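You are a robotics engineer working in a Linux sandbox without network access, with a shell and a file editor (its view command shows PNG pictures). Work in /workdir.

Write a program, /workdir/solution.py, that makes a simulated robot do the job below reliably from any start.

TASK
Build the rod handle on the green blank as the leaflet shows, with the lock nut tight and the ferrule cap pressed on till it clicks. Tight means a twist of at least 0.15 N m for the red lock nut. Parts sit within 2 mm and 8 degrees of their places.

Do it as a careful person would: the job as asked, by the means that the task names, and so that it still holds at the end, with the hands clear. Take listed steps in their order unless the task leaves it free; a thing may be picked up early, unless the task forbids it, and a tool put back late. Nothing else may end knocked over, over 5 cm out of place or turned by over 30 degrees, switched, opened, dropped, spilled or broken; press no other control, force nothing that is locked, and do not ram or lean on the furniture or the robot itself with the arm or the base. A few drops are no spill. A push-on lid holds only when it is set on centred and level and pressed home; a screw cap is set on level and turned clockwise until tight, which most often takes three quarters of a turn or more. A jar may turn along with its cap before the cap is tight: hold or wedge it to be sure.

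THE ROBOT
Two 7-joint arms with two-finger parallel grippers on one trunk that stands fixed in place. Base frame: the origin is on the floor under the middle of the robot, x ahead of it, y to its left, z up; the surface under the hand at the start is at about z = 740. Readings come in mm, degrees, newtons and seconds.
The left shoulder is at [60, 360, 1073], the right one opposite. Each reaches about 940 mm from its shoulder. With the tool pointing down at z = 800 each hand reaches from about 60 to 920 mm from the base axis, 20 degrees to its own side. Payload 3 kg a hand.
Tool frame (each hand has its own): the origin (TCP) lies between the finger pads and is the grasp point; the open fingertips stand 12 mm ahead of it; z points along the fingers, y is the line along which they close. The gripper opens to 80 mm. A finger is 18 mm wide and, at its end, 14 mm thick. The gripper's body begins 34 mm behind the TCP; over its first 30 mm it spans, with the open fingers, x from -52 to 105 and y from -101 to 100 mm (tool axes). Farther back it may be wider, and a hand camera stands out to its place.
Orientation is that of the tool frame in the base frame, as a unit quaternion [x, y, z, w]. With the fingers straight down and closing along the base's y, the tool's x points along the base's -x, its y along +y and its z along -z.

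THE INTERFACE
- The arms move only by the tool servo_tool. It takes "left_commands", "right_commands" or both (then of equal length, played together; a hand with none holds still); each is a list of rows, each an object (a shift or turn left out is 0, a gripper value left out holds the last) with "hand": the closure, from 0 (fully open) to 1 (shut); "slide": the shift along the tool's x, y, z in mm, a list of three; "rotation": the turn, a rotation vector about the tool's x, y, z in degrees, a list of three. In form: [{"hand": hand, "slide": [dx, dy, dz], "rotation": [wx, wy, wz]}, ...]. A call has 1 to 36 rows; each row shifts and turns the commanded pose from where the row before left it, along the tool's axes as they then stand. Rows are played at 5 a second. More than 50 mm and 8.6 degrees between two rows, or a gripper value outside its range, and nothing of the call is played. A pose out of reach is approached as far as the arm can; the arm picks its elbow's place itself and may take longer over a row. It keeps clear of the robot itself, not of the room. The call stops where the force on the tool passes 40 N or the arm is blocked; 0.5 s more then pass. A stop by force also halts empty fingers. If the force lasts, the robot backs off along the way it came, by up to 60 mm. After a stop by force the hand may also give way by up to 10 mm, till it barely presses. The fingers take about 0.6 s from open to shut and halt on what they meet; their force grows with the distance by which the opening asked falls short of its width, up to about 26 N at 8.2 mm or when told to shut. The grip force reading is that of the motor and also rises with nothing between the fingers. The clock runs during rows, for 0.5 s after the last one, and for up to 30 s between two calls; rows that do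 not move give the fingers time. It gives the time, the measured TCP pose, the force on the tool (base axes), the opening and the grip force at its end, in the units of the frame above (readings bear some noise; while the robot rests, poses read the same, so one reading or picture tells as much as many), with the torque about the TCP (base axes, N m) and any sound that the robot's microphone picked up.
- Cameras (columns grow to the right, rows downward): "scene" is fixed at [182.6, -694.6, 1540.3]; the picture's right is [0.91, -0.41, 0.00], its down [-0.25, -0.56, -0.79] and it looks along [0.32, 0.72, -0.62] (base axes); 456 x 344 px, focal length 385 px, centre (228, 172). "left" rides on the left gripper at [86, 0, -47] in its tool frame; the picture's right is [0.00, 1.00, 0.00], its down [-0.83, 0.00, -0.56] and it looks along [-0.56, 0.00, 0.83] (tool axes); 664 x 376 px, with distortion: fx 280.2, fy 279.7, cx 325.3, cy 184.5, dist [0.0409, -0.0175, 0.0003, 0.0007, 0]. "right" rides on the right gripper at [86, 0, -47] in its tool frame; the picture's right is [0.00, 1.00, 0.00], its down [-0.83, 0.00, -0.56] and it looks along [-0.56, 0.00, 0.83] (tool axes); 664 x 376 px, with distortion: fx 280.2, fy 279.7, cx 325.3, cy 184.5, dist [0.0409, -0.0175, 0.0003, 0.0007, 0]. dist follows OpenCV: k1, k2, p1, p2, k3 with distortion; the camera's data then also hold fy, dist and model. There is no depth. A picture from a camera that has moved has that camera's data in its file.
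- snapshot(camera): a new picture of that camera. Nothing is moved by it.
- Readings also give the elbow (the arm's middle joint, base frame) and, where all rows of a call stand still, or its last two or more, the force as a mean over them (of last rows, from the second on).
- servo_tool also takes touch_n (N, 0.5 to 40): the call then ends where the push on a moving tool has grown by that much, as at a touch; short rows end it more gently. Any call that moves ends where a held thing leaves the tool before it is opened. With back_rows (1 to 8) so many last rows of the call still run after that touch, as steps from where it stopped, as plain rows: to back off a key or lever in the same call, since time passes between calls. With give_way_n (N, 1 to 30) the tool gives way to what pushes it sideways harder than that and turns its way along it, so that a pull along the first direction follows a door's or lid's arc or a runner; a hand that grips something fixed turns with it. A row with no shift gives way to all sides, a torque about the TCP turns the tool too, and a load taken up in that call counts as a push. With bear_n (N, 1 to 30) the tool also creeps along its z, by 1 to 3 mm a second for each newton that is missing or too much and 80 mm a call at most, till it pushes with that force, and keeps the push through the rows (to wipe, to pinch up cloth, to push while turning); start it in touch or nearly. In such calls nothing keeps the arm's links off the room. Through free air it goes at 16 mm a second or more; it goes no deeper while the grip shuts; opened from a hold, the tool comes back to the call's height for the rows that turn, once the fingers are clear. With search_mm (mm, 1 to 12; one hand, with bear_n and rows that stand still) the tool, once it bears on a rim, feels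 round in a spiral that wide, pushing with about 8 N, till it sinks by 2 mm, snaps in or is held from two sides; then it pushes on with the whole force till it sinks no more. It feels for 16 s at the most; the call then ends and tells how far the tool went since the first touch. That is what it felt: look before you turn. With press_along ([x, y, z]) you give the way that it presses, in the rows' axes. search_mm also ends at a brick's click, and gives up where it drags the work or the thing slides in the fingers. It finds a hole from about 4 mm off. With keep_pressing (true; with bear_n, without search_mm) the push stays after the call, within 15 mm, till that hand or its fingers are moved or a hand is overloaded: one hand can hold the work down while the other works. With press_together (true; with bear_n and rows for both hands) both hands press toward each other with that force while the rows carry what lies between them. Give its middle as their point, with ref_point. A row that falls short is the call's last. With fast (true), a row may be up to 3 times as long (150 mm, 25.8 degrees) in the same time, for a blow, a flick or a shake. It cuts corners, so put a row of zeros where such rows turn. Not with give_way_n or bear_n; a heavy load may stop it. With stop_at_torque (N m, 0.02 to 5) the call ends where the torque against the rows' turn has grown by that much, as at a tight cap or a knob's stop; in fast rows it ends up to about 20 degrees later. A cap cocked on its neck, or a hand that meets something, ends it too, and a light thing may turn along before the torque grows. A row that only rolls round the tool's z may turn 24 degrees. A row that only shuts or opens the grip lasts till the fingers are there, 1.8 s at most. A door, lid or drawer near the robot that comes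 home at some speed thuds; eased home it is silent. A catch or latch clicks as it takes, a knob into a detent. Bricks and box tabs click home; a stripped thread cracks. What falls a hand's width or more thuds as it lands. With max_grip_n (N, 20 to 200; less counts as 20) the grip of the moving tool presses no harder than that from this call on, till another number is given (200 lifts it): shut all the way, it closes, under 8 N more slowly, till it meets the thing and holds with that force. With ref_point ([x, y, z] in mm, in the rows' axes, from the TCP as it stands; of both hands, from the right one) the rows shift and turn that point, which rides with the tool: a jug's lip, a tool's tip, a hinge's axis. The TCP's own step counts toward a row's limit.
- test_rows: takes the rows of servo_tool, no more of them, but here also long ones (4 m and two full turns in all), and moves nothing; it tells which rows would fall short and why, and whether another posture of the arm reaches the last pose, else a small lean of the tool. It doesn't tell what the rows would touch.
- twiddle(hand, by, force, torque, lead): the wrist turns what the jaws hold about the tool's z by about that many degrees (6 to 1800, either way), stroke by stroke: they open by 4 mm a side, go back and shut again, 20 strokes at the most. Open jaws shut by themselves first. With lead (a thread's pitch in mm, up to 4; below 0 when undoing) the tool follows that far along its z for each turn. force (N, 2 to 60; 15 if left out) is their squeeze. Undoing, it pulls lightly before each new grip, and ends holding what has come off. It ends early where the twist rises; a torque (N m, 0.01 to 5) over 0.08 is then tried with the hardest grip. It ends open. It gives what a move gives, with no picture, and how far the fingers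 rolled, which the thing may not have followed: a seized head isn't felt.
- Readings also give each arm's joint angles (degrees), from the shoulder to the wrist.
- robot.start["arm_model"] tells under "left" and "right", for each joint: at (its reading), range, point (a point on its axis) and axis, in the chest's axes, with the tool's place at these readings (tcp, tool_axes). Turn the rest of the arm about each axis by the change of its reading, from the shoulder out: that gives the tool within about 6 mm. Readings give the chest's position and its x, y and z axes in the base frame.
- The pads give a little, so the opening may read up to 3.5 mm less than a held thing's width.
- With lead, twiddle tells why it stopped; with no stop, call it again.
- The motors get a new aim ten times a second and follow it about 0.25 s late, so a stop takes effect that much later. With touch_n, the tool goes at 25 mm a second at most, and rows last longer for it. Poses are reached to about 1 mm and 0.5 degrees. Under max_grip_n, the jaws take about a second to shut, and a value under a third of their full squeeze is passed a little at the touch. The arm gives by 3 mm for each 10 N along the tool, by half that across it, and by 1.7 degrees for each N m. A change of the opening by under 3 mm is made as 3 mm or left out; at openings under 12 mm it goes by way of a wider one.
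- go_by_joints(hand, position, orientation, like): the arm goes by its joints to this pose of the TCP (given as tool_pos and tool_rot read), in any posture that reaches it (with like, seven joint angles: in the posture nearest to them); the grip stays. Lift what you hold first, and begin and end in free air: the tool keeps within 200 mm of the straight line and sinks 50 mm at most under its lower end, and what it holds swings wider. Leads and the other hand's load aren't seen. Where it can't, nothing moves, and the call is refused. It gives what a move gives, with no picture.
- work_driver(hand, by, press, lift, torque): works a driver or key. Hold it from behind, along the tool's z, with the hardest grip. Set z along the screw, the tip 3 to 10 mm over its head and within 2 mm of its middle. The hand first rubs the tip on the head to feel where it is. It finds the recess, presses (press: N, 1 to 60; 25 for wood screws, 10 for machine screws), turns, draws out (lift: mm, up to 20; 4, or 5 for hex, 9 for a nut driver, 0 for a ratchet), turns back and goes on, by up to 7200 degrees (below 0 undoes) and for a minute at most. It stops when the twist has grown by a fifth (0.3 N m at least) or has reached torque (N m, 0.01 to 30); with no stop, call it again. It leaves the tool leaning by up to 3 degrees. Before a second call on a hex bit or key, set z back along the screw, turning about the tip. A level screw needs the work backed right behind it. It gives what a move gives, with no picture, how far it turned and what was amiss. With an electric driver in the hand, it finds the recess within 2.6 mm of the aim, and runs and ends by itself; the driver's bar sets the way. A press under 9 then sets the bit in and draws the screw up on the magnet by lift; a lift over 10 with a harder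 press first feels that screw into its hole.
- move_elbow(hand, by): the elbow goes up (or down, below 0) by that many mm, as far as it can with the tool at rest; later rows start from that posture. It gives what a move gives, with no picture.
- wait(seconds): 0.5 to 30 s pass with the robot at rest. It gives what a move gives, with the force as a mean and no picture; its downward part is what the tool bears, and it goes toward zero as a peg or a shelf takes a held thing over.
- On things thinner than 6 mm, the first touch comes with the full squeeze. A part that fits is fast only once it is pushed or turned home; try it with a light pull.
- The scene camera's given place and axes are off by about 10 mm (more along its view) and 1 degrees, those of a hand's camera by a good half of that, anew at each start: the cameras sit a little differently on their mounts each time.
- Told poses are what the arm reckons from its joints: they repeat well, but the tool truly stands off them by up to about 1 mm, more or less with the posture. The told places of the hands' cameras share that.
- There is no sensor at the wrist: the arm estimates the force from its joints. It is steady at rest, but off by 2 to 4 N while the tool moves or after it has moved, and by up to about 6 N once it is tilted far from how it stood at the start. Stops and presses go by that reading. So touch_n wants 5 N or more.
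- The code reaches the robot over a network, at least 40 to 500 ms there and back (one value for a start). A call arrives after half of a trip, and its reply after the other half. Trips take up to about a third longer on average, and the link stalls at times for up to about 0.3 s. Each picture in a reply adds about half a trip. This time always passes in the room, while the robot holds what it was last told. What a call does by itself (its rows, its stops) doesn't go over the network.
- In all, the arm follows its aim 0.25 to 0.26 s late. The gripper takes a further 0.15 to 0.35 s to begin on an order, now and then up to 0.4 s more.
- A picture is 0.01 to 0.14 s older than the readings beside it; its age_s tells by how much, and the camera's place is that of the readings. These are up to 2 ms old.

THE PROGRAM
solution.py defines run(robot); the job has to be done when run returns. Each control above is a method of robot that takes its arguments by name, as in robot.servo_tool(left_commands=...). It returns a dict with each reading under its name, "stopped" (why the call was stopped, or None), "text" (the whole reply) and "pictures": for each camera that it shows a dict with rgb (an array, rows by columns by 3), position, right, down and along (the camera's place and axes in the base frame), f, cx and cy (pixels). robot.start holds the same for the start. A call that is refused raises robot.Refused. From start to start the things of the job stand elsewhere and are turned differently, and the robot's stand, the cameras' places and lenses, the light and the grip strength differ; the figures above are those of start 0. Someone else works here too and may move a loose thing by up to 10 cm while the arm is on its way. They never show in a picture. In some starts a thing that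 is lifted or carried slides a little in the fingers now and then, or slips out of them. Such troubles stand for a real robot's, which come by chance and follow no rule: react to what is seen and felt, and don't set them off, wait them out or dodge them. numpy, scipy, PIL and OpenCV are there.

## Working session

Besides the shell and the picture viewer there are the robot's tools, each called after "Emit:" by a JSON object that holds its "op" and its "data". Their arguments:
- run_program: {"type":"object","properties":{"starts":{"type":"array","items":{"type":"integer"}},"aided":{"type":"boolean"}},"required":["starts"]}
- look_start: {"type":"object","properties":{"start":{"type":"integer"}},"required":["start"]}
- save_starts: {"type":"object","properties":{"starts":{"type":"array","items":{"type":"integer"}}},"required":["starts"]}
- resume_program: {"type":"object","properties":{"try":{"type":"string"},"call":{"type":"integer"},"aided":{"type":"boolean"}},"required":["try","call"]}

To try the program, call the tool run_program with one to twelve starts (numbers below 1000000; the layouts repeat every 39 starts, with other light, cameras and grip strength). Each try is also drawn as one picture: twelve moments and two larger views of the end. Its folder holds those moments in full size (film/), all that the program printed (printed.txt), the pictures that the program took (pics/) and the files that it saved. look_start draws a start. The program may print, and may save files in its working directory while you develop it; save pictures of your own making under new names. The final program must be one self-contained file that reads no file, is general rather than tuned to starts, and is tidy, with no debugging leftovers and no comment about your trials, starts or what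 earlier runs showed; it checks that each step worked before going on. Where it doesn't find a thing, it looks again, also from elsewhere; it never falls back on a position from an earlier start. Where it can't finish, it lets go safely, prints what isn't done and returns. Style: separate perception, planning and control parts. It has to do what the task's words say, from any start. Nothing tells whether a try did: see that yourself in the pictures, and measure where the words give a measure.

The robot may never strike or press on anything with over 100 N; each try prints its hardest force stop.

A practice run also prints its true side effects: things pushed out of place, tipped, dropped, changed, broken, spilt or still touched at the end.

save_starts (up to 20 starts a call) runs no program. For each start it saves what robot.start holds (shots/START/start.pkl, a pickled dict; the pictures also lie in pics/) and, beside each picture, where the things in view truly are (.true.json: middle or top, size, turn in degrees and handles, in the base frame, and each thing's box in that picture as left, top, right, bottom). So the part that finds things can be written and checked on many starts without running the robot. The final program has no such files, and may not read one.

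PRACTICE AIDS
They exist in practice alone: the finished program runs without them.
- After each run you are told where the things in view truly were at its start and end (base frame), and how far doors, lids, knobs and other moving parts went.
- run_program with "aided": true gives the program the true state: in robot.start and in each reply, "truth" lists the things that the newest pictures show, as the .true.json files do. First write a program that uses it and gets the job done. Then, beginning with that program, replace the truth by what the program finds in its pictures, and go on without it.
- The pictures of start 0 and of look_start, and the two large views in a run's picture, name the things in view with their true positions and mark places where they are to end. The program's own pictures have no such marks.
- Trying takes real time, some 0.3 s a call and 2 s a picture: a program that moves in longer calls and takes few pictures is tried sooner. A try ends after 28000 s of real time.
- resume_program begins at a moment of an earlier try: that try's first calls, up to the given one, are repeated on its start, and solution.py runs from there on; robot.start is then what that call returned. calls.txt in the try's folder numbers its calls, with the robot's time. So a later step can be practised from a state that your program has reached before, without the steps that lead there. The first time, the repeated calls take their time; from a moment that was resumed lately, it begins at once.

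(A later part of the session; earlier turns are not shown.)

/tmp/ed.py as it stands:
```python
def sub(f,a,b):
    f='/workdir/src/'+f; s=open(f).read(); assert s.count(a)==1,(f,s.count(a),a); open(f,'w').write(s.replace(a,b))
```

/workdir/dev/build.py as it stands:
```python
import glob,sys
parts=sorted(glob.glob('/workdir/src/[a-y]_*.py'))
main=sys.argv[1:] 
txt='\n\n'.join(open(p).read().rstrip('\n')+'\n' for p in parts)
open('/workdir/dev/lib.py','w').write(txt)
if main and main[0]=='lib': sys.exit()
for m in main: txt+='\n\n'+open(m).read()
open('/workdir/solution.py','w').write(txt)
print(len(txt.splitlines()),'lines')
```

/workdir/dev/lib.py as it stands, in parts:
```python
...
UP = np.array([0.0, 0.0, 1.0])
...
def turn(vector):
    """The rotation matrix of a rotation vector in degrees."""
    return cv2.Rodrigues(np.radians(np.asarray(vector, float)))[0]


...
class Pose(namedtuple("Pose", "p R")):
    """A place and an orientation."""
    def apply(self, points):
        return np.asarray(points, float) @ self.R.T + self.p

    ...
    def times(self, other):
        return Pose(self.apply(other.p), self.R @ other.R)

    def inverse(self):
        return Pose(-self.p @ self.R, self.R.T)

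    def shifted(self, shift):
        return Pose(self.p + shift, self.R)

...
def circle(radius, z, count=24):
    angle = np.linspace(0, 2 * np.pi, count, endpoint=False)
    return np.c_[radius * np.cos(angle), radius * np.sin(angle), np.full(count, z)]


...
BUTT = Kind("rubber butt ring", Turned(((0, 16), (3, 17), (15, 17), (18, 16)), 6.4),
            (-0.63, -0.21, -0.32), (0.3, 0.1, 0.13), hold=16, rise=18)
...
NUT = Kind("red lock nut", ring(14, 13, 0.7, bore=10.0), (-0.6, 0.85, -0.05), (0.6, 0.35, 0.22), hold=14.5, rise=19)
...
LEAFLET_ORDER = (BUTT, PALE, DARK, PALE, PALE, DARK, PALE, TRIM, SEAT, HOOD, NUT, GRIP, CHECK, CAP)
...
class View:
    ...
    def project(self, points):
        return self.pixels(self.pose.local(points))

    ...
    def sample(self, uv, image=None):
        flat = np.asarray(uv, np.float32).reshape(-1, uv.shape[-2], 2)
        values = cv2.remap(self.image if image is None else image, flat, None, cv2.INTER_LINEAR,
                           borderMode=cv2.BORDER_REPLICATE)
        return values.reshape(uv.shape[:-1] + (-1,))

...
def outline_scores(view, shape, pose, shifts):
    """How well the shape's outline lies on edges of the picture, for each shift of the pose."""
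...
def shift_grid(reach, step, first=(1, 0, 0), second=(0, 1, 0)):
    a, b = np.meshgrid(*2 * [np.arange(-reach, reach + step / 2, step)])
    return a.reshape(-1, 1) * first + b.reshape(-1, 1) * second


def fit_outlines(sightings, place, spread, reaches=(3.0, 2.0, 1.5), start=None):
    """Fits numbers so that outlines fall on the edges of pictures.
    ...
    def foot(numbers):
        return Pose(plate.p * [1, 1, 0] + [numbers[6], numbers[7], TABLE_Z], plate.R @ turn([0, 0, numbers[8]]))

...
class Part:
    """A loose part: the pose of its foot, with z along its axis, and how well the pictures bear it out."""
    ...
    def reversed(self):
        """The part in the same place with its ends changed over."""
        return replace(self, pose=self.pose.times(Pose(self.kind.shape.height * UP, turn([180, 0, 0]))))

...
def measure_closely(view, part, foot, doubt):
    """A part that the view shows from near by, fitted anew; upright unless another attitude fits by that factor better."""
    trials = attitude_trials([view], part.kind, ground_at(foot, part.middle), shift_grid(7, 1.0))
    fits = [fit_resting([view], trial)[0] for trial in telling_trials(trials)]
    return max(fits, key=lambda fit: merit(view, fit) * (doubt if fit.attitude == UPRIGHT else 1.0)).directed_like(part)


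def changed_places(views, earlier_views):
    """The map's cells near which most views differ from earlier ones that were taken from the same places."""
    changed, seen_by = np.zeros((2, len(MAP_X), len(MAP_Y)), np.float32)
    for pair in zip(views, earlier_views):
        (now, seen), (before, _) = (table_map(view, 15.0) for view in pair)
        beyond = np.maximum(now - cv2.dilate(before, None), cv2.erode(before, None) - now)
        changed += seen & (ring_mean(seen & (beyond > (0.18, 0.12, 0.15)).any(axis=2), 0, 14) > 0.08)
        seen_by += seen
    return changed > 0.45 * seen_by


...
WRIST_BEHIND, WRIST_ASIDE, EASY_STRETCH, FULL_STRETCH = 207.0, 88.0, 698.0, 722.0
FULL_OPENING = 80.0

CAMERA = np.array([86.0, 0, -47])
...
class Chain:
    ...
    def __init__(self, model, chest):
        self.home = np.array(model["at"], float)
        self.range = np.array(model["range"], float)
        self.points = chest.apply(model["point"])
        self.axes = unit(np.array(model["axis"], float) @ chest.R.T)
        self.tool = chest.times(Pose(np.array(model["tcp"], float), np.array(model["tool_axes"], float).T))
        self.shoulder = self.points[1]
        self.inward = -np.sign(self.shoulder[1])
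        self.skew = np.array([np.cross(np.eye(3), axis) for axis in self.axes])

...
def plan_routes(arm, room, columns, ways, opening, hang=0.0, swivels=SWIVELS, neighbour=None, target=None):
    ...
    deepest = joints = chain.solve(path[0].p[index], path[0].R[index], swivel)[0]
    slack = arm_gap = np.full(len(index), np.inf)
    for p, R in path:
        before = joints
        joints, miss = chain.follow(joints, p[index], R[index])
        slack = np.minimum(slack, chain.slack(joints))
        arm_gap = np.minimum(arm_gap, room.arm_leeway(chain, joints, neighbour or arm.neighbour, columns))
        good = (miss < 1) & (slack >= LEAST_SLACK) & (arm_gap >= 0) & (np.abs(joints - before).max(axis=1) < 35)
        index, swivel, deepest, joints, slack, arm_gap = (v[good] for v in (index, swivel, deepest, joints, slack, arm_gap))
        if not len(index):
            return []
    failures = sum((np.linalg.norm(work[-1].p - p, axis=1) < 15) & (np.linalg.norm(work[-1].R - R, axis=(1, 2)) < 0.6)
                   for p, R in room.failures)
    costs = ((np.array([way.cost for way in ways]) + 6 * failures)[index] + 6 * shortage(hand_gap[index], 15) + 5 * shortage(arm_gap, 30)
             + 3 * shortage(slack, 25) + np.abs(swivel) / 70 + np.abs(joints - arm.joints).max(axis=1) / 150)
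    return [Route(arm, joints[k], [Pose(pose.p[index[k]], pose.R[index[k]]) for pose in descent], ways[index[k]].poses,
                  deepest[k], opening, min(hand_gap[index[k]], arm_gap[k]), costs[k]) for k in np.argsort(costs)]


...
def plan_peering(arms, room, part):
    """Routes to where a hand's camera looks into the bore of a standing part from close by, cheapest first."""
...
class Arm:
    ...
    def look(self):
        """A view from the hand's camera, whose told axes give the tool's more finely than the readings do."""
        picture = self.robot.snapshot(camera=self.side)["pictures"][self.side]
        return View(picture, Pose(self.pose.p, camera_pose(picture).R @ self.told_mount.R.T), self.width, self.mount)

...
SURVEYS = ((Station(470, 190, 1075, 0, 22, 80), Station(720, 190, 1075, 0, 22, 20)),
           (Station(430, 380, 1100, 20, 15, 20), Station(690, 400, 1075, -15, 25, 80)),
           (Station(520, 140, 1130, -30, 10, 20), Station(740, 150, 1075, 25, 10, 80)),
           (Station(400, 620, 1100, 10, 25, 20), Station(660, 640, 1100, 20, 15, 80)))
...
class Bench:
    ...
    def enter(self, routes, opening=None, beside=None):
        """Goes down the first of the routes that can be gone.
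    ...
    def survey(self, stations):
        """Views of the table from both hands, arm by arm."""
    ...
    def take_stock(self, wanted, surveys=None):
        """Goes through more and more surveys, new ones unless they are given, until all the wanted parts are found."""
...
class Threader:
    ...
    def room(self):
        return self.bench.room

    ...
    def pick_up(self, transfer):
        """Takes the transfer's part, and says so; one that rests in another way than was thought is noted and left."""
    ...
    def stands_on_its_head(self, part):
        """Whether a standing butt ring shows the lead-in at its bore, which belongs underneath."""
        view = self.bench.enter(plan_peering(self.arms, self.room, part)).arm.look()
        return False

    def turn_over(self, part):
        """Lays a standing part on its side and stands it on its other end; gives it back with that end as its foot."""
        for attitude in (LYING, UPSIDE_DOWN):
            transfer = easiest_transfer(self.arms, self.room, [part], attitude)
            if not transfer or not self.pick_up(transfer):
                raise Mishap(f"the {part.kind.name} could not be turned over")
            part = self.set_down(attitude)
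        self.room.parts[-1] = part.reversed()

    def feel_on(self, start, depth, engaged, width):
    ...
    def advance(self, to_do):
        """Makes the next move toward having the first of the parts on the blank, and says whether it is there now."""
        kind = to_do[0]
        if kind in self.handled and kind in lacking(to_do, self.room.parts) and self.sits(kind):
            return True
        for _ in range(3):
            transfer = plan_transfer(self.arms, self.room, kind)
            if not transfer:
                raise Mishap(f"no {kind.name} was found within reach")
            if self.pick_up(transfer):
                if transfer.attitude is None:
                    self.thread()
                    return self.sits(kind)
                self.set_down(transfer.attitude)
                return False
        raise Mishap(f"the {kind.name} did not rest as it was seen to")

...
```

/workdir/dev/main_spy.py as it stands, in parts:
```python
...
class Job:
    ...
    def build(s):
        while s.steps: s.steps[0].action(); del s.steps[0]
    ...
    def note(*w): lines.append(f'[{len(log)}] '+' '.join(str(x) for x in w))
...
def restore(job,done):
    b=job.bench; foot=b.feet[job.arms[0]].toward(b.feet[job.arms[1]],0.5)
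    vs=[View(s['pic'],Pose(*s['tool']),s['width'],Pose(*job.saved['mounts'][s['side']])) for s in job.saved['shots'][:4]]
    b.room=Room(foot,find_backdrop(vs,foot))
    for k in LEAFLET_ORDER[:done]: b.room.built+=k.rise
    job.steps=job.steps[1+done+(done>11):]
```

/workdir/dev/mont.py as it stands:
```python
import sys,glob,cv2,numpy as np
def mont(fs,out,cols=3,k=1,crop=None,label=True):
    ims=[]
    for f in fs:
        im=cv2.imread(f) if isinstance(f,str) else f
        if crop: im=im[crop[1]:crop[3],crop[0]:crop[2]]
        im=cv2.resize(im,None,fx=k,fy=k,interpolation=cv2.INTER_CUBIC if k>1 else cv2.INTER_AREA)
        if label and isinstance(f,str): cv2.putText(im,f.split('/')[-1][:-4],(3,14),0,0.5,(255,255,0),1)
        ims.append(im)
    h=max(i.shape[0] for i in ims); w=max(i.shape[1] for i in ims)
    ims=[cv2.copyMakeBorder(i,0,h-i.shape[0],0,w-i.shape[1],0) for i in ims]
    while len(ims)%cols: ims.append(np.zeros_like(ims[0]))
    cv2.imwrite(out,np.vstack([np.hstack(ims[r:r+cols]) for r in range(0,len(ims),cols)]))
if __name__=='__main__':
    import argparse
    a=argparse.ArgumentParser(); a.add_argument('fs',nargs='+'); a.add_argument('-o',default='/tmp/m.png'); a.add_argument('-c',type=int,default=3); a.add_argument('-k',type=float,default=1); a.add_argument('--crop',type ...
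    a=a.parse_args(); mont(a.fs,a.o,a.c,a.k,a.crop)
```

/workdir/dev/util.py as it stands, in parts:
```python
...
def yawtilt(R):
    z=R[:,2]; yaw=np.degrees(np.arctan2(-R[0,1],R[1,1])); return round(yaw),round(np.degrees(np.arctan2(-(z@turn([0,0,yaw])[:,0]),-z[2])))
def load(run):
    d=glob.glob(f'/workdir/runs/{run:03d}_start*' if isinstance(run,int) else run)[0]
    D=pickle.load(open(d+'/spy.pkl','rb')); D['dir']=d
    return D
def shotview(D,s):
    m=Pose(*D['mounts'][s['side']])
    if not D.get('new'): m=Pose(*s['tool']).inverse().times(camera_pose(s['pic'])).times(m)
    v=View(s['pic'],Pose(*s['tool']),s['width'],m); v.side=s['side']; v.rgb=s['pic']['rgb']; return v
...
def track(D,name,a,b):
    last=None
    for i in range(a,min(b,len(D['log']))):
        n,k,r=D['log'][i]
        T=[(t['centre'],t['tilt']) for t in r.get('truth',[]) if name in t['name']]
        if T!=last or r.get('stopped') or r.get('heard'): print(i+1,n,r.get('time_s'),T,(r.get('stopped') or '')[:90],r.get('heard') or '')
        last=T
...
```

Emit:
{"op": "run_program", "data": {"starts": [70,71,72,73,74,75,76,77], "aided": true}}

```text
start 70: the program ran to its end; ended at 357 s after 119 calls; force stops 0; side effects: none; picture: runs/028_start70/film.png
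truly, at the start (base frame, mm): rubber butt ring middle [543.0, -13.0, 749.0], turned 176.0 degrees; pale cork ring middle [809.0, -196.0, 746.0], turned -83.0 degrees; dark cork ring middle [788.0, 267.0, 746.0], turned 109.0 degrees; pale cork ring middle [723.0, 247.0, 746.0], turned 97.0 degrees; pale cork ring middle [718.0, 49.0, 746.0], turned 146.0 degrees; dark cork ring middle [528.0, 67.0, 746.0], turned -9.0 degrees; pale cork ring middle [666.0, -234.0, 746.0], turned 142.0 degrees; gold trim ring middle [765.0, 125.0, 744.0], turned -153.0 degrees; reel seat middle [624.0, -10.0, 777.0], turned -14.0 degrees; sliding hood middle [776.0, -7.0, 747.0], turned -152.0 degrees; tapered fore grip middle [831.0, 4.0, 757.0], turned -93.0 degrees; winding check middle [745.0, -415.0, 744.0], turned 165.0 degrees; red lock nut middle [567.0, -346.0, 746.0], turned -147.0 degrees; yellow ferrule cap middle [708.0, -348.0, 749.0], turned -29.0 degrees
truly, at the end (base frame, mm): rubber butt ring middle [420.0, 1.0, 749.0], turned -172.0 degrees; pale cork ring middle [809.0, -196.0, 746.0], turned -83.0 degrees; dark cork ring middle [788.0, 267.0, 746.0], turned 109.0 degrees; pale cork ring middle [723.0, 247.0, 746.0], turned 97.0 degrees; pale cork ring middle [718.0, 49.0, 746.0], turned 146.0 degrees; dark cork ring middle [528.0, 67.0, 746.0], turned -9.0 degrees; pale cork ring middle [666.0, -234.0, 746.0], turned 142.0 degrees; gold trim ring middle [765.0, 125.0, 744.0], turned -153.0 degrees; reel seat middle [624.0, -10.0, 777.0], turned -14.0 degrees; sliding hood middle [776.0, -7.0, 747.0], turned -152.0 degrees; tapered fore grip middle [831.0, 4.0, 757.0], turned -93.0 degrees; winding check middle [745.0, -415.0, 744.0], turned 165.0 degrees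; red lock nut middle [567.0, -346.0, 746.0], turned -147.0 degrees; yellow ferrule cap middle [708.0, -348.0, 749.0], turned -29.0 degrees
left 17 calls 119 pics 33 cpu 123 touches 0 []

start 71: the program ran to its end; ended at 327 s after 119 calls; force stops 0; side effects: none; picture: runs/028_start71/film.png
truly, at the start (base frame, mm): rubber butt ring middle [656.0, 115.0, 749.0], turned 170.0 degrees; pale cork ring middle [853.0, 318.0, 746.0], turned 173.0 degrees; dark cork ring middle [789.0, -121.0, 746.0], turned 76.0 degrees; pale cork ring middle [843.0, 217.0, 746.0], turned 103.0 degrees; pale cork ring middle [640.0, 280.0, 746.0], turned -25.0 degrees; dark cork ring middle [548.0, 324.0, 746.0], turned -81.0 degrees; pale cork ring middle [870.0, 91.0, 746.0], turned 44.0 degrees; gold trim ring middle [729.0, 205.0, 744.0], turned 74.0 degrees; reel seat middle [520.0, -14.0, 777.0], turned 17.0 degrees; sliding hood middle [691.0, -251.0, 747.0], turned 146.0 degrees; tapered fore grip middle [707.0, -133.0, 757.0], turned -72.0 degrees; winding check middle [836.0, -3.0, 744.0], turned 105.0 degrees; red lock nut middle [594.0, -14.0, 746.0], turned -15.0 degrees; yellow ferrule cap middle [724.0, 154.0, 749.0], turned 150.0 degrees
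truly, at the end (base frame, mm): rubber butt ring middle [379.0, -3.0, 749.0], turned 124.0 degrees; pale cork ring middle [853.0, 318.0, 746.0], turned 173.0 degrees; dark cork ring middle [789.0, -121.0, 746.0], turned 76.0 degrees; pale cork ring middle [843.0, 217.0, 746.0], turned 103.0 degrees; pale cork ring middle [640.0, 280.0, 746.0], turned -25.0 degrees; pale cork ring middle [870.0, 91.0, 746.0], turned 44.0 degrees; gold trim ring middle [729.0, 205.0, 744.0], turned 74.0 degrees; reel seat middle [520.0, -14.0, 777.0], turned 17.0 degrees; winding check middle [836.0, -3.0, 744.0], turned 105.0 degrees; yellow ferrule cap middle [724.0, 154.0, 749.0], turned 150.0 degrees
left 17 calls 119 pics 33 cpu 104 touches 0 []

start 72: the program ran to its end; ended at 141 s after 56 calls; force stops 0; side effects: none; picture: runs/028_start72/film.png
truly, at the start (base frame, mm): rubber butt ring middle [664.0, 251.0, 749.0], turned -57.0 degrees; pale cork ring middle [493.0, -213.0, 746.0], turned 85.0 degrees; dark cork ring middle [723.0, 61.0, 746.0], turned 123.0 degrees; pale cork ring middle [599.0, 132.0, 746.0], turned 27.0 degrees; pale cork ring middle [536.0, -32.0, 746.0], turned -109.0 degrees; dark cork ring middle [806.0, 96.0, 746.0], turned -56.0 degrees; pale cork ring middle [736.0, 175.0, 746.0], turned 92.0 degrees; gold trim ring middle [646.0, -265.0, 744.0], turned 140.0 degrees; reel seat middle [837.0, -85.0, 777.0], turned -13.0 degrees; sliding hood middle [622.0, -379.0, 747.0], turned 33.0 degrees; tapered fore grip middle [855.0, -226.0, 757.0], turned -24.0 degrees; winding check middle [759.0, -135.0, 744.0], turned -9.0 degrees; red lock nut middle [629.0, -10.0, 746.0], turned -53.0 degrees; yellow ferrule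 cap middle [831.0, -160.0, 749.0], turned -67.0 degrees
truly, at the end (base frame, mm): rubber butt ring middle [737.0, 256.0, 749.0], turned -63.0 degrees; pale cork ring middle [493.0, -213.0, 746.0], turned 85.0 degrees; dark cork ring middle [723.0, 61.0, 746.0], turned 123.0 degrees; pale cork ring middle [599.0, 132.0, 746.0], turned 27.0 degrees; pale cork ring middle [536.0, -32.0, 746.0], turned -109.0 degrees; dark cork ring middle [806.0, 96.0, 746.0], turned -56.0 degrees; pale cork ring middle [736.0, 175.0, 746.0], turned 92.0 degrees; gold trim ring middle [646.0, -265.0, 744.0], turned 140.0 degrees; reel seat middle [837.0, -85.0, 777.0], turned -13.0 degrees; sliding hood middle [622.0, -379.0, 747.0], turned 33.0 degrees; tapered fore grip middle [855.0, -226.0, 757.0], turned -24.0 degrees; winding check middle [759.0, -135.0, 744.0], turned -9.0 degrees; red lock nut middle [629.0, -10.0, 746.0], turned -53.0 degrees; yellow ferrule cap middle [831.0, -160.0, 749.0], turned -67.0 degrees; leaflet middle [961.0, 162.0, 873.0], turned -86.0 degrees
left 17 calls 56 pics 24 cpu 51 touches 0 ['[56] Traceback (most recent call last):\n  File "solution.py", line 2191, in run\n    work(j']

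start 73: the program ran to its end; ended at 358 s after 122 calls; force stops 0; side effects: none; picture: runs/028_start73/film.png
truly, at the start (base frame, mm): rubber butt ring middle [552.0, 108.0, 749.0], turned 119.0 degrees; pale cork ring middle [751.0, 326.0, 746.0], turned 177.0 degrees; dark cork ring middle [743.0, 388.0, 746.0], turned -136.0 degrees; pale cork ring middle [821.0, 49.0, 746.0], turned 6.0 degrees; pale cork ring middle [502.0, 218.0, 746.0], turned 158.0 degrees; dark cork ring middle [644.0, 434.0, 746.0], turned -59.0 degrees; pale cork ring middle [427.0, 276.0, 746.0], turned -141.0 degrees; gold trim ring middle [581.0, -135.0, 744.0], turned -150.0 degrees; sliding hood middle [601.0, 228.0, 747.0], turned -67.0 degrees; tapered fore grip middle [621.0, -200.0, 757.0], turned 60.0 degrees; winding check middle [520.0, -254.0, 744.0], turned 59.0 degrees; red lock nut middle [689.0, -43.0, 746.0], turned 113.0 degrees; yellow ferrule cap middle [518.0, 10.0, 749.0], turned 90.0 degrees
truly, at the end (base frame, mm): rubber butt ring middle [359.0, 2.0, 749.0], turned 6.0 degrees; pale cork ring middle [751.0, 326.0, 746.0], turned 177.0 degrees; dark cork ring middle [743.0, 388.0, 746.0], turned -136.0 degrees; dark cork ring middle [644.0, 434.0, 746.0], turned -59.0 degrees; pale cork ring middle [427.0, 276.0, 746.0], turned -141.0 degrees; yellow ferrule cap middle [518.0, 10.0, 749.0], turned 90.0 degrees
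left 17 calls 119 pics 33 cpu 135 touches 0 []

start 74: the program ran to its end; ended at 187 s after 77 calls; force stops 0; side effects: none; picture: runs/028_start74/film.png
truly, at the start (base frame, mm): rubber butt ring middle [580.0, -177.0, 749.0], turned -104.0 degrees; pale cork ring middle [665.0, -190.0, 746.0], turned -106.0 degrees; dark cork ring middle [698.0, 267.0, 746.0], turned 108.0 degrees; pale cork ring middle [648.0, 87.0, 746.0], turned 38.0 degrees; pale cork ring middle [624.0, 28.0, 746.0], turned -13.0 degrees; dark cork ring middle [637.0, 228.0, 746.0], turned -113.0 degrees; pale cork ring middle [741.0, -84.0, 746.0], turned 30.0 degrees; gold trim ring middle [500.0, -112.0, 744.0], turned -114.0 degrees; reel seat middle [486.0, -42.0, 777.0], turned -169.0 degrees; sliding hood middle [666.0, -256.0, 747.0], turned 160.0 degrees; tapered fore grip middle [340.0, -295.0, 757.0], turned -29.0 degrees; winding check middle [739.0, -246.0, 744.0], turned 50.0 degrees; red lock nut middle [785.0, -193.0, 746.0], turned 136.0 degrees; yellow ferrule cap middle [624.0, -358.0, 749.0], turned -32.0 degrees
truly, at the end (base frame, mm): rubber butt ring middle [280.0, 141.0, 757.0], turned 12.0 degrees; pale cork ring middle [665.0, -190.0, 746.0], turned -106.0 degrees; dark cork ring middle [698.0, 267.0, 746.0], turned 108.0 degrees; pale cork ring middle [648.0, 87.0, 746.0], turned 38.0 degrees; pale cork ring middle [624.0, 28.0, 746.0], turned -13.0 degrees; dark cork ring middle [637.0, 228.0, 746.0], turned -113.0 degrees; pale cork ring middle [741.0, -84.0, 746.0], turned 30.0 degrees; gold trim ring middle [500.0, -112.0, 744.0], turned -114.0 degrees; reel seat middle [486.0, -42.0, 777.0], turned -169.0 degrees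; sliding hood middle [666.0, -256.0, 747.0], turned 160.0 degrees; tapered fore grip middle [340.0, -295.0, 757.0], turned -29.0 degrees; winding check middle [739.0, -246.0, 744.0], turned 50.0 degrees; red lock nut middle [785.0, -193.0, 746.0], turned 136.0 degrees
left 17 calls 77 pics 27 cpu 54 touches 0 ['[77] Traceback (most recent call last):\n  File "solution.py", line 2191, in run\n    work(j']

start 75: the program ran to its end; ended at 360 s after 122 calls; force stops 0; side effects: none; picture: runs/028_start75/film.png
truly, at the start (base frame, mm): rubber butt ring middle [555.0, -256.0, 749.0], turned 124.0 degrees; pale cork ring middle [473.0, -190.0, 746.0], turned -139.0 degrees; dark cork ring middle [563.0, 241.0, 746.0], turned -94.0 degrees; pale cork ring middle [452.0, -88.0, 746.0], turned 102.0 degrees; pale cork ring middle [601.0, 182.0, 746.0], turned -170.0 degrees; dark cork ring middle [675.0, 122.0, 746.0], turned 119.0 degrees; pale cork ring middle [770.0, -128.0, 746.0], turned -37.0 degrees; gold trim ring middle [668.0, 215.0, 744.0], turned -136.0 degrees; reel seat middle [739.0, -264.0, 777.0], turned -10.0 degrees; sliding hood middle [584.0, -403.0, 747.0], turned 85.0 degrees; tapered fore grip middle [673.0, -18.0, 757.0], turned 21.0 degrees; winding check middle [630.0, -234.0, 744.0], turned 60.0 degrees; red lock nut middle [537.0, -471.0, 746.0], turned 31.0 degrees; yellow ferrule cap middle [501.0, -291.0, 749.0], turned 87.0 degrees
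truly, at the end (base frame, mm): rubber butt ring middle [360.0, 0.0, 749.0], turned -60.0 degrees; pale cork ring middle [473.0, -190.0, 746.0], turned -139.0 degrees; dark cork ring middle [563.0, 241.0, 746.0], turned -94.0 degrees; pale cork ring middle [452.0, -88.0, 746.0], turned 102.0 degrees; pale cork ring middle [601.0, 182.0, 746.0], turned -170.0 degrees; dark cork ring middle [675.0, 122.0, 746.0], turned 119.0 degrees; pale cork ring middle [770.0, -128.0, 746.0], turned -37.0 degrees; gold trim ring middle [668.0, 215.0, 744.0], turned -136.0 degrees; reel seat middle [739.0, -264.0, 777.0], turned -10.0 degrees; sliding hood middle [584.0, -403.0, 747.0], turned 85.0 degrees; tapered fore grip middle [673.0, -18.0, 757.0], turned 21.0 degrees; winding check middle [630.0, -234.0, 744.0], turned 60.0 degrees; red lock nut middle [537.0, -471.0, 746.0], turned 31.0 degrees; yellow ferrule cap middle [501.0, -291.0, 749.0], turned 87.0 degrees
left 17 calls 119 pics 33 cpu 122 touches 0 []

start 76: the program ran to its end; ended at 351 s after 128 calls; force stops 0; side effects: none; picture: runs/028_start76/film.png
truly, at the start (base frame, mm): rubber butt ring middle [546.0, -283.0, 749.0], turned 83.0 degrees; pale cork ring middle [582.0, 77.0, 746.0], turned 136.0 degrees; dark cork ring middle [493.0, 158.0, 746.0], turned 145.0 degrees; pale cork ring middle [624.0, 151.0, 746.0], turned -113.0 degrees; pale cork ring middle [710.0, 184.0, 746.0], turned -99.0 degrees; dark cork ring middle [613.0, 215.0, 746.0], turned -140.0 degrees; pale cork ring middle [699.0, 327.0, 746.0], turned 62.0 degrees; gold trim ring middle [526.0, 220.0, 744.0], turned 124.0 degrees; reel seat middle [770.0, -138.0, 777.0], turned 117.0 degrees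; sliding hood middle [700.0, -93.0, 747.0], turned 57.0 degrees; tapered fore grip middle [644.0, 65.0, 757.0], turned 66.0 degrees; winding check middle [499.0, -145.0, 744.0], turned 109.0 degrees; red lock nut middle [718.0, -303.0, 746.0], turned -141.0 degrees; yellow ferrule cap middle [543.0, -179.0, 749.0], turned 167.0 degrees; leaflet middle [878.0, 213.0, 873.0], turned -91.0 degrees
truly, at the end (base frame, mm): rubber butt ring middle [384.0, 4.0, 749.0], turned 25.0 degrees; pale cork ring middle [582.0, 77.0, 746.0], turned 136.0 degrees; dark cork ring middle [493.0, 158.0, 746.0], turned 145.0 degrees; pale cork ring middle [624.0, 151.0, 746.0], turned -113.0 degrees; pale cork ring middle [710.0, 184.0, 746.0], turned -99.0 degrees; dark cork ring middle [613.0, 215.0, 746.0], turned -140.0 degrees; pale cork ring middle [699.0, 327.0, 746.0], turned 62.0 degrees; gold trim ring middle [526.0, 220.0, 744.0], turned 124.0 degrees; reel seat middle [770.0, -138.0, 777.0], turned 117.0 degrees; sliding hood middle [700.0, -93.0, 747.0], turned 57.0 degrees; tapered fore grip middle [644.0, 65.0, 757.0], turned 66.0 degrees; winding check middle [499.0, -145.0, 744.0], turned 109.0 degrees; red lock nut middle [718.0, -303.0, 746.0], turned -141.0 degrees; yellow ferrule cap middle [543.0, -179.0, 749.0], turned 167.0 degrees
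left 17 calls 120 pics 33 cpu 125 touches 0 ['[110] route failed [-136.1   57.3  135.2  138.4  -36.3   89.3   16. ] [ 37.3 -23.    3.  1', '[111] route failed [-136.    57.3  135.2  138.4  -36.3   89.3   15.9] [ 42.5  24.2   0.1  ']

start 77: the program ran to its end; ended at 155 s after 63 calls; force stops 0; side effects: none; picture: runs/028_start77/film.png
truly, at the start (base frame, mm): rubber butt ring middle [611.0, -22.0, 749.0], turned 4.0 degrees; pale cork ring middle [641.0, 91.0, 746.0], turned 99.0 degrees; dark cork ring middle [798.0, -101.0, 746.0], turned 131.0 degrees; pale cork ring middle [789.0, 318.0, 746.0], turned 67.0 degrees; pale cork ring middle [852.0, 195.0, 746.0], turned -143.0 degrees; dark cork ring middle [733.0, 252.0, 746.0], turned -179.0 degrees; pale cork ring middle [693.0, 403.0, 746.0], turned 32.0 degrees; gold trim ring middle [709.0, -119.0, 744.0], turned -70.0 degrees; reel seat middle [920.0, -156.0, 777.0], turned -128.0 degrees; sliding hood middle [721.0, -207.0, 747.0], turned 116.0 degrees; tapered fore grip middle [644.0, -88.0, 757.0], turned -129.0 degrees; winding check middle [739.0, -265.0, 744.0], turned 92.0 degrees; red lock nut middle [723.0, 164.0, 746.0], turned -42.0 degrees; yellow ferrule cap middle [791.0, -306.0, 749.0], turned 151.0 degrees
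truly, at the end (base frame, mm): rubber butt ring middle [563.0, -110.0, 775.0], turned -1.0 degrees; pale cork ring middle [641.0, 91.0, 746.0], turned 99.0 degrees; dark cork ring middle [798.0, -101.0, 746.0], turned 131.0 degrees; pale cork ring middle [852.0, 195.0, 746.0], turned -143.0 degrees; dark cork ring middle [733.0, 252.0, 746.0], turned -179.0 degrees; gold trim ring middle [709.0, -119.0, 744.0], turned -70.0 degrees; reel seat middle [920.0, -156.0, 777.0], turned -128.0 degrees; sliding hood middle [721.0, -207.0, 747.0], turned 116.0 degrees; tapered fore grip middle [644.0, -88.0, 757.0], turned -129.0 degrees; winding check middle [739.0, -265.0, 744.0], turned 92.0 degrees; red lock nut middle [723.0, 164.0, 746.0], turned -42.0 degrees; yellow ferrule cap middle [791.0, -306.0, 749.0], turned 151.0 degrees
left 17 calls 63 pics 25 cpu 58 touches 0 ['[63] Traceback (most recent call last):\n  File "solution.py", line 2191, in run\n    work(j']
```

```bash
cd /workdir; for s in 72 74 77; do echo == $s; grep -v "^ \{2,\}\|^Traceback" runs/028_start$s/notes.txt | tail -n +4 | cut -c1-170 | tail -8; done; echo == 76; sed -n '/\[10[0-9]\]/,$p' runs/028_start76/notes.txt | cut -c1-230 | head -24; cat > /tmp/a.py <<'E'
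from util import *
for st,a in ((74,60),(77,50)):
    D=load(f'runs/028_start{st}'); print(st,D['feet']['left'][0]); track(D,'butt',a,100)
E
dev/py /tmp/a.py
```

```text
== 72
[48] parts 14 of 14 [] []
[55] rubber butt ring 0 left cost 3.0 leeway 60 (-45, -28)
[56]    seen 0 [-5.7 -5.8  0. ] 0.08
[56] Traceback (most recent call last):
<run_path>.Mishap: the rubber butt ring was no longer there

== 74
[64]    set down (90,) [360.    0.  758.8] (120, 56) [ 0.  -0.   0.7] None
[68] rubber butt ring 90 right cost 3.3 leeway 25 (120, -28)
[69]    seen 90 [-1.9  2.6  0. ] 0.56
[72]    again [-0.4  0.5  0. ] 0.39
[74]    grip [-0.3  0.  -0. ] 29.9
[77] Traceback (most recent call last):
<run_path>.Mishap: the right arm did not get down to its work: stopped in row 13 (right hand): the held thing left the tool; the commanded pose is now the measured one

== 77
[48] parts 14 of 14 [] []
[55] rubber butt ring 0 left cost 3.2 leeway 15 (-35, -28)
[56]    seen 0 [ 1.1 -1.3  0. ] 0.69
[59]    again [ 1.4 -1.   0. ] 0.53
[61]    grip [-0.4  0.4  0.2] 30.5
[63] Traceback (most recent call last):
<run_path>.Mishap: the left arm was stopped: stopped (left hand): the held thing left the tool; the commanded pose is now the measured one

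== 76
[102] rubber butt ring 90 right cost 4.9 leeway 89 (75, -28)
[103]    seen 90 [1.1 2.1 0. ] 0.72
[106]    again [0.3 0.  0. ] 0.79
[108]    grip [ 0.6 -0.3 -0. ] 30.8
[109] refused go_by_joints it found no way there; nothing moved
[109] refused go_by_joints it found no way there; nothing moved
[110] refused go_by_joints it found no way there; nothing moved
[110] refused go_by_joints it found no way there; nothing moved
[110] route failed [-136.1   57.3  135.2  138.4  -36.3   89.3   16. ] [ 37.3 -23.    3.  149.1  79.   41.1  72. ]
[110] refused go_by_joints it found no way there; nothing moved
[110] refused go_by_joints it found no way there; nothing moved
[111] refused go_by_joints it found no way there; nothing moved
[111] refused go_by_joints it found no way there; nothing moved
[111] route failed [-136.    57.3  135.2  138.4  -36.3   89.3   15.9] [ 42.5  24.2   0.1  84.2  12.9 126.2  14.8]
[114]    set down (180,) [380.    0.  756.6] (15, 56) [-0.3 -0.1  1.8] stopped in row 14 (right hand): the force on the tool changed by as much as was asked; the commanded pose now lies on the row's line, as far along as the tool 
74 [615.35 -79.67 740.  ]
61 servo_tool 146.4 [([580.0, -179.0, 1085.0], 0)]  
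62 go_by_joints 149.3 [([364.0, -7.0, 1101.0], 84)]  
63 servo_tool 153.7 [([364.0, -7.0, 819.0], 84)]  
64 servo_tool 157.2 [([364.0, -7.0, 760.0], 84)]  
65 servo_tool 159.2 [([363.0, -6.0, 757.0], 90)]  
75 servo_tool 181.3 [([365.0, -9.0, 1094.0], 90)]  
76 go_by_joints 184.2 [([360.0, 0.0, 1105.0], 174)]  
77 servo_tool 187.3 [([284.0, 134.0, 759.0], 62)] stopped in row 13 (right hand): the held thing left the tool; the commanded pose is now th thud
77 [715.09  20.2  740.  ]
51 snapshot None [([611.0, -22.0, 749.0], 0)]  
62 servo_tool 153.2 [([609.0, -20.0, 1085.0], 0)]  
63 go_by_joints 155.2 [([572.0, -102.0, 789.0], 76)] stopped (left hand): the held thing left the tool; the commanded pose is now the measured  thud, thud
```

```bash
cd /workdir
cat > dev/peerdata.py <<'E'
from util import *
def peerdata():
    out=[]
    for d in sorted(glob.glob('runs/02[789]_*')+glob.glob('runs/0[3-9]*')):
        try: D=load(d)
        except Exception: continue
        S=[s for s in D['shots'] if s['tag']=='stands_on_its_head']
        S+=[s for s in D['shots'] if s['tag']=='peer' and 'butt' in s['loc']['part'][0]][2::3]
        for s in S:
            n,pose=s['loc']['part']; part=Part(BUTT,Pose(*pose))
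            T=[t for n,k,r in D['log'][:s['call']] for t in r.get('truth',[]) if 'butt' in t['name']]
            if T and np.linalg.norm(np.array(T[-1]['centre'])-part.middle)<10: out.append((d[5:],shotview(D,s),part,T[-1]['tilt']))
    return out
E
cat > /tmp/a.py <<'E'
from peerdata import *
ims=[]
for d,v,part,tilt in peerdata():
    if part.pose.R[2,2]<0: part=part.reversed()
    sh=shift_grid(8,0.4); sc=outline_scores(v,BUTT.shape,part.pose,sh); pose=part.pose.shifted(sh[sc.argmax()])
    n,sup=fit_outlines([(v,BUTT.shape)],lambda n,view,_: view.pose.inverse().times(pose.shifted(n)),[1,1,0.7],(4,2.5,1.5))
    pose=pose.shifted(n); print(d,v.side,tilt,pose.p-part.pose.p,sup,np.linalg.norm(v.pose.p-pose.apply(18*UP)).round())
    g=np.arange(-10,10,0.1); P=pose.p+18*UP+np.stack(np.broadcast_arrays(g[:,None],g[None,:],0.),-1)@turn([0,0,yawtilt(v.tool.R)[0]]).T
    im=v.sample(v.project(P),v.rgb.astype(np.float32)); im=np.clip(im*150/np.median(im[:20]),0,255).astype(np.uint8)[...,::-1].copy()
    cv2.putText(im,f"{d[9:]} {tilt}",(2,12),0,0.45,(0,255,0),1); ims.append(im)
ims+=[0*ims[0]]*(-len(ims)%8)
cv2.imwrite('/tmp/o.png',np.vstack([np.hstack(ims[i:i+8]) for i in range(0,len(ims),8)]))
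E
dev/py /tmp/a.py
```

```text
027_start0 right 0 [ 0.14 -0.24  0.67] [0.84] 57.0
027_start0 left 180 [-0.87 -4.42 -0.18] [0.67] 57.0
027_start1 right 0 [0.01 0.32 1.93] [0.75] 57.0
027_start1 left 180 [-3.67 -5.3  -0.49] [0.72] 61.0
028_start70 left 0 [ 0.33 -0.71  0.78] [0.67] 66.0
028_start70 left 0 [0.27 1.28 0.87] [0.79] 65.0
028_start71 right 0 [0.32 0.55 0.83] [0.78] 65.0
028_start71 right 180 [-1.92 -3.27 -0.05] [0.76] 66.0
028_start71 right 0 [-1.61 -4.17  0.77] [0.8] 65.0
028_start73 left 0 [ 0.04 -1.72  0.81] [0.69] 66.0
028_start73 right 0 [-2.29  2.97  0.7 ] [0.7] 66.0
028_start74 right 0 [-0.08 -0.03  1.35] [0.75] 64.0
028_start75 right 0 [-0.07  0.66  0.25] [0.69] 66.0
028_start75 left 180 [ 0.39 -3.89 -0.13] [0.72] 67.0
028_start75 left 0 [0.34 2.76 0.87] [0.73] 65.0
028_start76 right 0 [0.   0.51 0.71] [0.73] 65.0
028_start76 left 180 [-0.24  7.26 -0.64] [0.7] 67.0
028_start76 left 0 [5.25 4.79 0.39] [0.79] 67.0
028_start77 right 0 [ 0.06 -0.57  1.02] [0.81] 65.0
```

View /tmp/o.png

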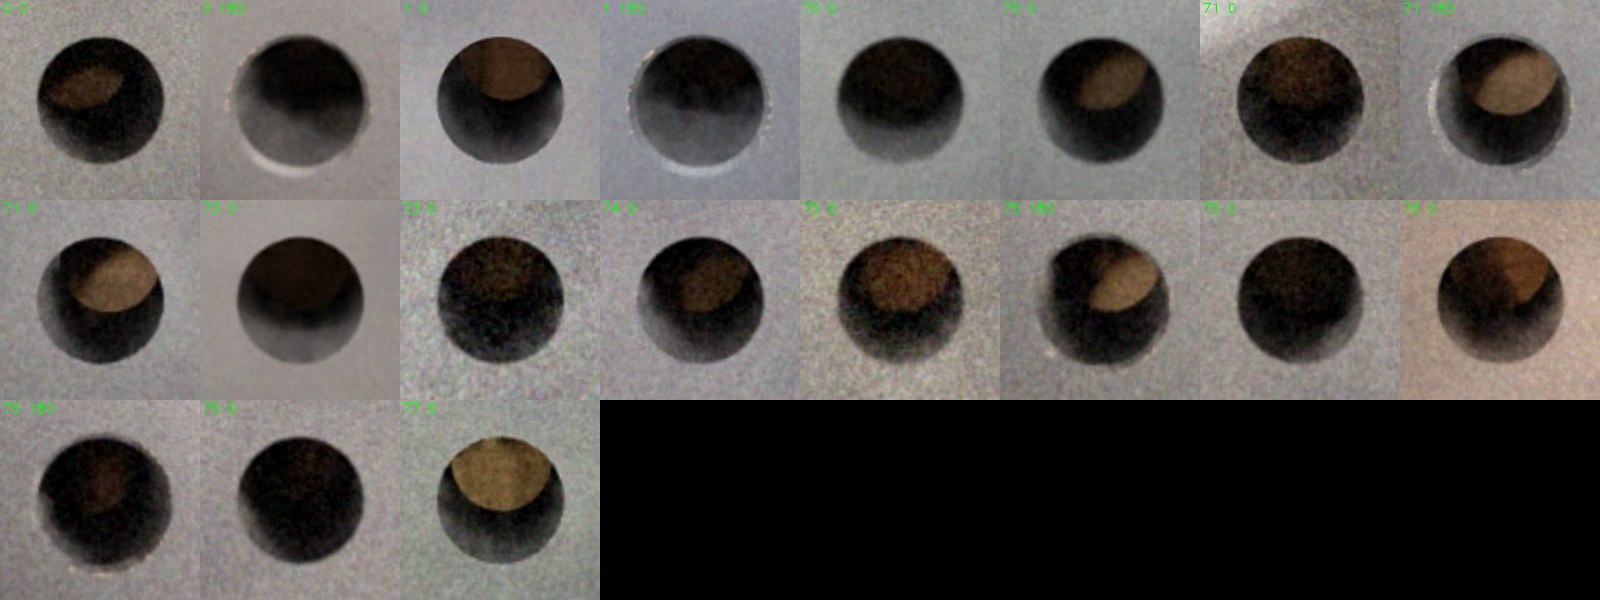

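```bash
cd /workdir; cat > /tmp/a.py <<'E'
from peerdata import *
np.set_printoptions(precision=2,suppress=True,linewidth=220)
rs=np.arange(5.75,7.8,0.25); print(' '*22,rs)
rows=[]
for d,v,part,tilt in peerdata():
    if part.pose.R[2,2]<0: part=part.reversed()
    sh=shift_grid(10,0.5); pose=part.pose.shifted(sh[outline_scores(v,BUTT.shape,part.pose,sh).argmax()])
    n,sup=fit_outlines([(v,BUTT.shape)],lambda n,view,_: view.pose.inverse().times(pose.shifted(n)),[1,1,0.3],(4,2.5,1.5))
    pose=pose.shifted(n)
    def ring(r): return v.sample(v.project(pose.apply(circle(r,18,192)))).mean(axis=1).reshape(12,16).mean(axis=1)
    face=np.mean([ring(r) for r in (7.75,8,8.25)],0)
    dev=np.array([np.abs(ring(r)/face-1).mean() for r in rs])
    rows.append((tilt,d,dev,np.abs(ring(6.8)/face-1).mean()/dev[0],n[2],face.mean()))
for t,d,dev,f,z,m in sorted(rows,key=lambda r:r[0]): print('%-12s %3d'%(d,t),dev,'%.2f %.2f %d'%(f,z,m))
E
dev/py /tmp/a.py
```

```text
                       [5.75 6.   6.25 6.5  6.75 7.   7.25 7.5  7.75]
027_start0     0 [0.79 0.74 0.49 0.13 0.01 0.01 0.01 0.01 0.01] 0.02 0.61 47
027_start1     0 [0.67 0.65 0.52 0.15 0.01 0.01 0.01 0.   0.  ] 0.01 1.57 31
028_start70    0 [0.67 0.59 0.38 0.15 0.03 0.01 0.01 0.01 0.  ] 0.03 0.63 50
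028_start70    0 [0.74 0.64 0.41 0.16 0.03 0.01 0.01 0.01 0.01] 0.02 0.73 47
028_start71    0 [0.72 0.68 0.49 0.14 0.02 0.02 0.02 0.02 0.01] 0.04 0.68 31
028_start71    0 [0.68 0.64 0.44 0.12 0.01 0.01 0.01 0.01 0.01] 0.01 0.64 49
028_start73    0 [0.66 0.61 0.42 0.13 0.01 0.   0.   0.   0.  ] 0.01 0.67 56
028_start73    0 [0.77 0.72 0.52 0.19 0.03 0.02 0.02 0.01 0.01] 0.04 0.54 28
028_start74    0 [0.69 0.66 0.46 0.14 0.02 0.02 0.01 0.01 0.01] 0.02 1.04 46
028_start75    0 [0.68 0.61 0.42 0.17 0.04 0.01 0.01 0.01 0.01] 0.04 0.21 29
028_start75    0 [0.73 0.67 0.45 0.15 0.02 0.02 0.02 0.01 0.  ] 0.02 0.70 36
028_start76    0 [0.62 0.59 0.43 0.14 0.02 0.01 0.01 0.01 0.01] 0.03 0.57 28
028_start76    0 [0.77 0.7  0.46 0.16 0.02 0.01 0.01 0.01 0.01] 0.01 0.32 43
028_start77    0 [0.59 0.58 0.42 0.12 0.01 0.01 0.01 0.01 0.01] 0.02 0.85 35
027_start0   180 [0.65 0.61 0.49 0.31 0.13 0.07 0.05 0.03 0.01] 0.17 -0.16 45
027_start1   180 [0.64 0.6  0.47 0.27 0.11 0.07 0.05 0.03 0.01] 0.15 -0.43 52
028_start71  180 [0.66 0.63 0.51 0.31 0.2  0.13 0.06 0.02 0.01] 0.28 -0.04 52
028_start75  180 [0.67 0.63 0.52 0.35 0.21 0.1  0.04 0.01 0.01] 0.27 -0.10 35
028_start76  180 [0.76 0.71 0.55 0.37 0.28 0.18 0.07 0.02 0.01] 0.34 -0.48 46
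```

```bash
cd /workdir; cat > /tmp/e2.py <<'E'
from ed import sub
sub('e_rfallen.py','''def changed_places(''','''def shows_lead_in(view, part):
    """Whether a view into the bore of a standing part shows a bevel round the bore's mouth."""
    shape, shifts = part.kind.shape, shift_grid(10, 0.5)
    pose = part.pose.shifted(shifts[outline_scores(view, shape, part.pose, shifts).argmax()])
    shift, support = fit_outlines([(view, shape)], lambda n, *_: view.pose.inverse().times(pose.shifted(n)),
                                  [1, 1, 0.3], (4.0, 2.5, 1.5))
    circles = np.array([circle(shape.bore + wider, shape.height, 192) for wider in (-0.65, 0.4, 1.35, 1.6, 1.85)])
    hole, mouth, *face = view.sample(view.project(pose.shifted(shift).apply(circles))).reshape(5, 12, -1).mean(axis=2)
    hole, mouth = (np.abs(sectors / np.mean(face, axis=0) - 1).mean() for sectors in (hole, mouth))
    note("   lead-in", support, mouth / hole)
    return support[0] > 0.5 and mouth > 0.085 * hole


def changed_places(''')
sub('e_rfallen.py','shift_grid(7, 1.0))','shift_grid(10, 1.0))')
sub('o_job.py','''        """Whether a standing butt ring shows the lead-in at its bore, which belongs underneath."""
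        view = self.bench.enter(plan_peering(self.arms, self.room, part)).arm.look()
        return False
''','''        """Whether a butt ring that has been handled is seen to stand with the lead-in of its bore on top."""
        if part.kind is BUTT and BUTT in self.handled:
            with suppress(Mishap):
                return shows_lead_in(self.bench.enter(plan_peering(self.arms, self.room, part)).arm.look(), part)
        return False
''')
sub('o_job.py','''stands it on its other end; gives it back with that end as its foot."""''','''then stands it on its other end."""''')
sub('o_job.py','''        self.room.parts[-1] = part.reversed()
''','')
sub('o_job.py','''            if self.pick_up(transfer):
                if transfer''','''            if transfer.attitude is None and self.stands_on_its_head(transfer.part):
                self.turn_over(transfer.part)
                return False
            if self.pick_up(transfer):
                if transfer''')
sub('h_chain.py','''        self.range = np.array(model["range"], float)
''','''        self.range = np.array(model["range"], float)
        self.range[2] = np.clip(self.range[2], -MOST_SWIVEL, MOST_SWIVEL)
''')
sub('h_chain.py','FULL_OPENING = 80.0\n','FULL_OPENING, MOST_SWIVEL = 80.0, 118.0\n')
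sub('j_routes.py','np.abs(swivel) / 70','np.abs(deepest[:, 2]) / 70')
sub('j_routes.py','index, swivel, deepest, joints, slack, arm_gap = (v[good] for v in (index, swivel, deepest, joints, slack, arm_gap))','index, deepest, joints, slack, arm_gap = (values[good] for values in (index, deepest, joints, slack, arm_gap))')
E
cd /tmp && python3 e2.py; cd /workdir; grep -n "lock nut\|sliding hood" runs/021_start26/notes.txt | head -4; sed -n 224,240p runs/021_start26/calls.txt | cut -c1-110; python3 dev/build.py lib; cat > /tmp/a.py <<'E'
from peerdata import *
import lib
lib.note=lambda *w: print(*w,end=' ')
for d,v,part,tilt in peerdata():
    if part.pose.R[2,2]<0: part=part.reversed()
    print(tilt,shows_lead_in(v,part),end=';')
E
dev/py /tmp/a.py | sed 's/lead-in//g; s/0\.\([0-9][0-9]\)[0-9]*/.\1/g'; echo; (OMP_NUM_THREADS=1 dev/py dev/feas.py 7 17 26 4 > /tmp/f1.txt 2>&1 & OMP_NUM_THREADS=1 dev/py dev/feas.py 32 6 33 36 > /tmp/f2.txt 2>&1; wait); cat /tmp/f1.txt /tmp/f2.txt | cut -c1-200
```

```text
52:[211] sliding hood left cost 0.1 leeway 36 (-75, 0) seen [ 0.4 -0.9  0. ] 0.67
57:[231] red lock nut left cost 0.3 leeway 52 (-60, 0) seen [0.4 0.1 0. ] 0.90
224 457.2 s servo_tool
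225 458.6 s go_by_joints
226 460.7 s servo_tool
227 460.9 s snapshot
228 463.1 s servo_tool
229 465.2 s go_by_joints
230 469.8 s servo_tool
231 470.0 s snapshot
232 471.0 s servo_tool
233 473.7 s servo_tool
234 474.0 s snapshot
235 476.2 s servo_tool
236 478.4 s servo_tool
237 481.3 s servo_tool
238 482.9 s go_by_joints
239 486.1 s servo_tool
240 486.3 s snapshot
    [.83] .01 0 False;    [.67] .17 180 True;    [.59] .01 0 False;    [.72] .15 180 True;    [.65] .03 0 False;    [.76] .02 0 False;    [.76] .03 0 False;    [.76] .28 180 True;    [.78] .01 0 False;    [.66] .01 0 False;    [.68] .03 0 False;    [.66] .02 0 False;    [.69] .04 0 False;    [.72] .27 180 True;    [0.7] .02 0 False;    [.71] .02 0 False;    [.68] .34 180 True;    [.79] .01 0 False;    [.77] .01 0 False;
7 37 peer 0.4 dark>dark:None,15.1,0,(-105, 56) rev 0.8 nut 6 3.5 4.1 insp 0.4,0.3
17 35 peer 0.4 pale>pale:None,10.2,1,(-40, -16) rev 0.8 nut 6 3.5 3.9 insp 0.3,0.4
26 36 peer 0.3 rev 0.8 nut 8 3.6 3.8 cap>cap:None,13.7,1,(180, -24) insp 0.3,0.4
4 47 butt>butt:None,5.4,24,(145, 48) peer 1.1 rev 0.8 nut 7 3.6 3.7 insp 0.4,0.3
32 30 peer 0.6 rev 0.8 nut 6 3.6 4.8 check>check:None,11.6,15,(-105, 48) insp 0.4,0.4
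6 53 peer 0.3 rev 0.8 nut 8 3.6 4.0 check>check:None,9.9,12,(-100, 48) insp 0.3,0.3
33 50 peer 0.3 seat>seat:None,5.9,28,(-95, 48) rev 0.8 nut 7 3.6 3.7 check>check:None,9.2,9,(-55, 36) insp 0.4,0.3
36 42 peer 0.2 pale>pale:None,9.2,3,(-70, 44) rev 0.8 nut 7 3.6 5.3 insp 0.4,0.3
```

```bash
cd /workdir; cat > dev/w_x.py <<'E'
RESUME='/workdir/runs/021_start26/spy.pkl'
def work(job):
    restore(job,10); b=job.bench
    for a in job.arms: a.way_out=[]
    b.first_surveys=[b.survey(s) for s in SURVEYS]; b.take_stock(LEAFLET_ORDER[10:],b.first_surveys)
    T=job.t; T.turn_over([p for p in job.room.parts if p.kind is NUT][0]); b.take_stock(LEAFLET_ORDER[10:])
    job.build()
    job.bench.survey(SURVEYS[0])
E
python3 dev/build.py dev/main_spy.py dev/w_x.py
```

```text
2230 lines
```

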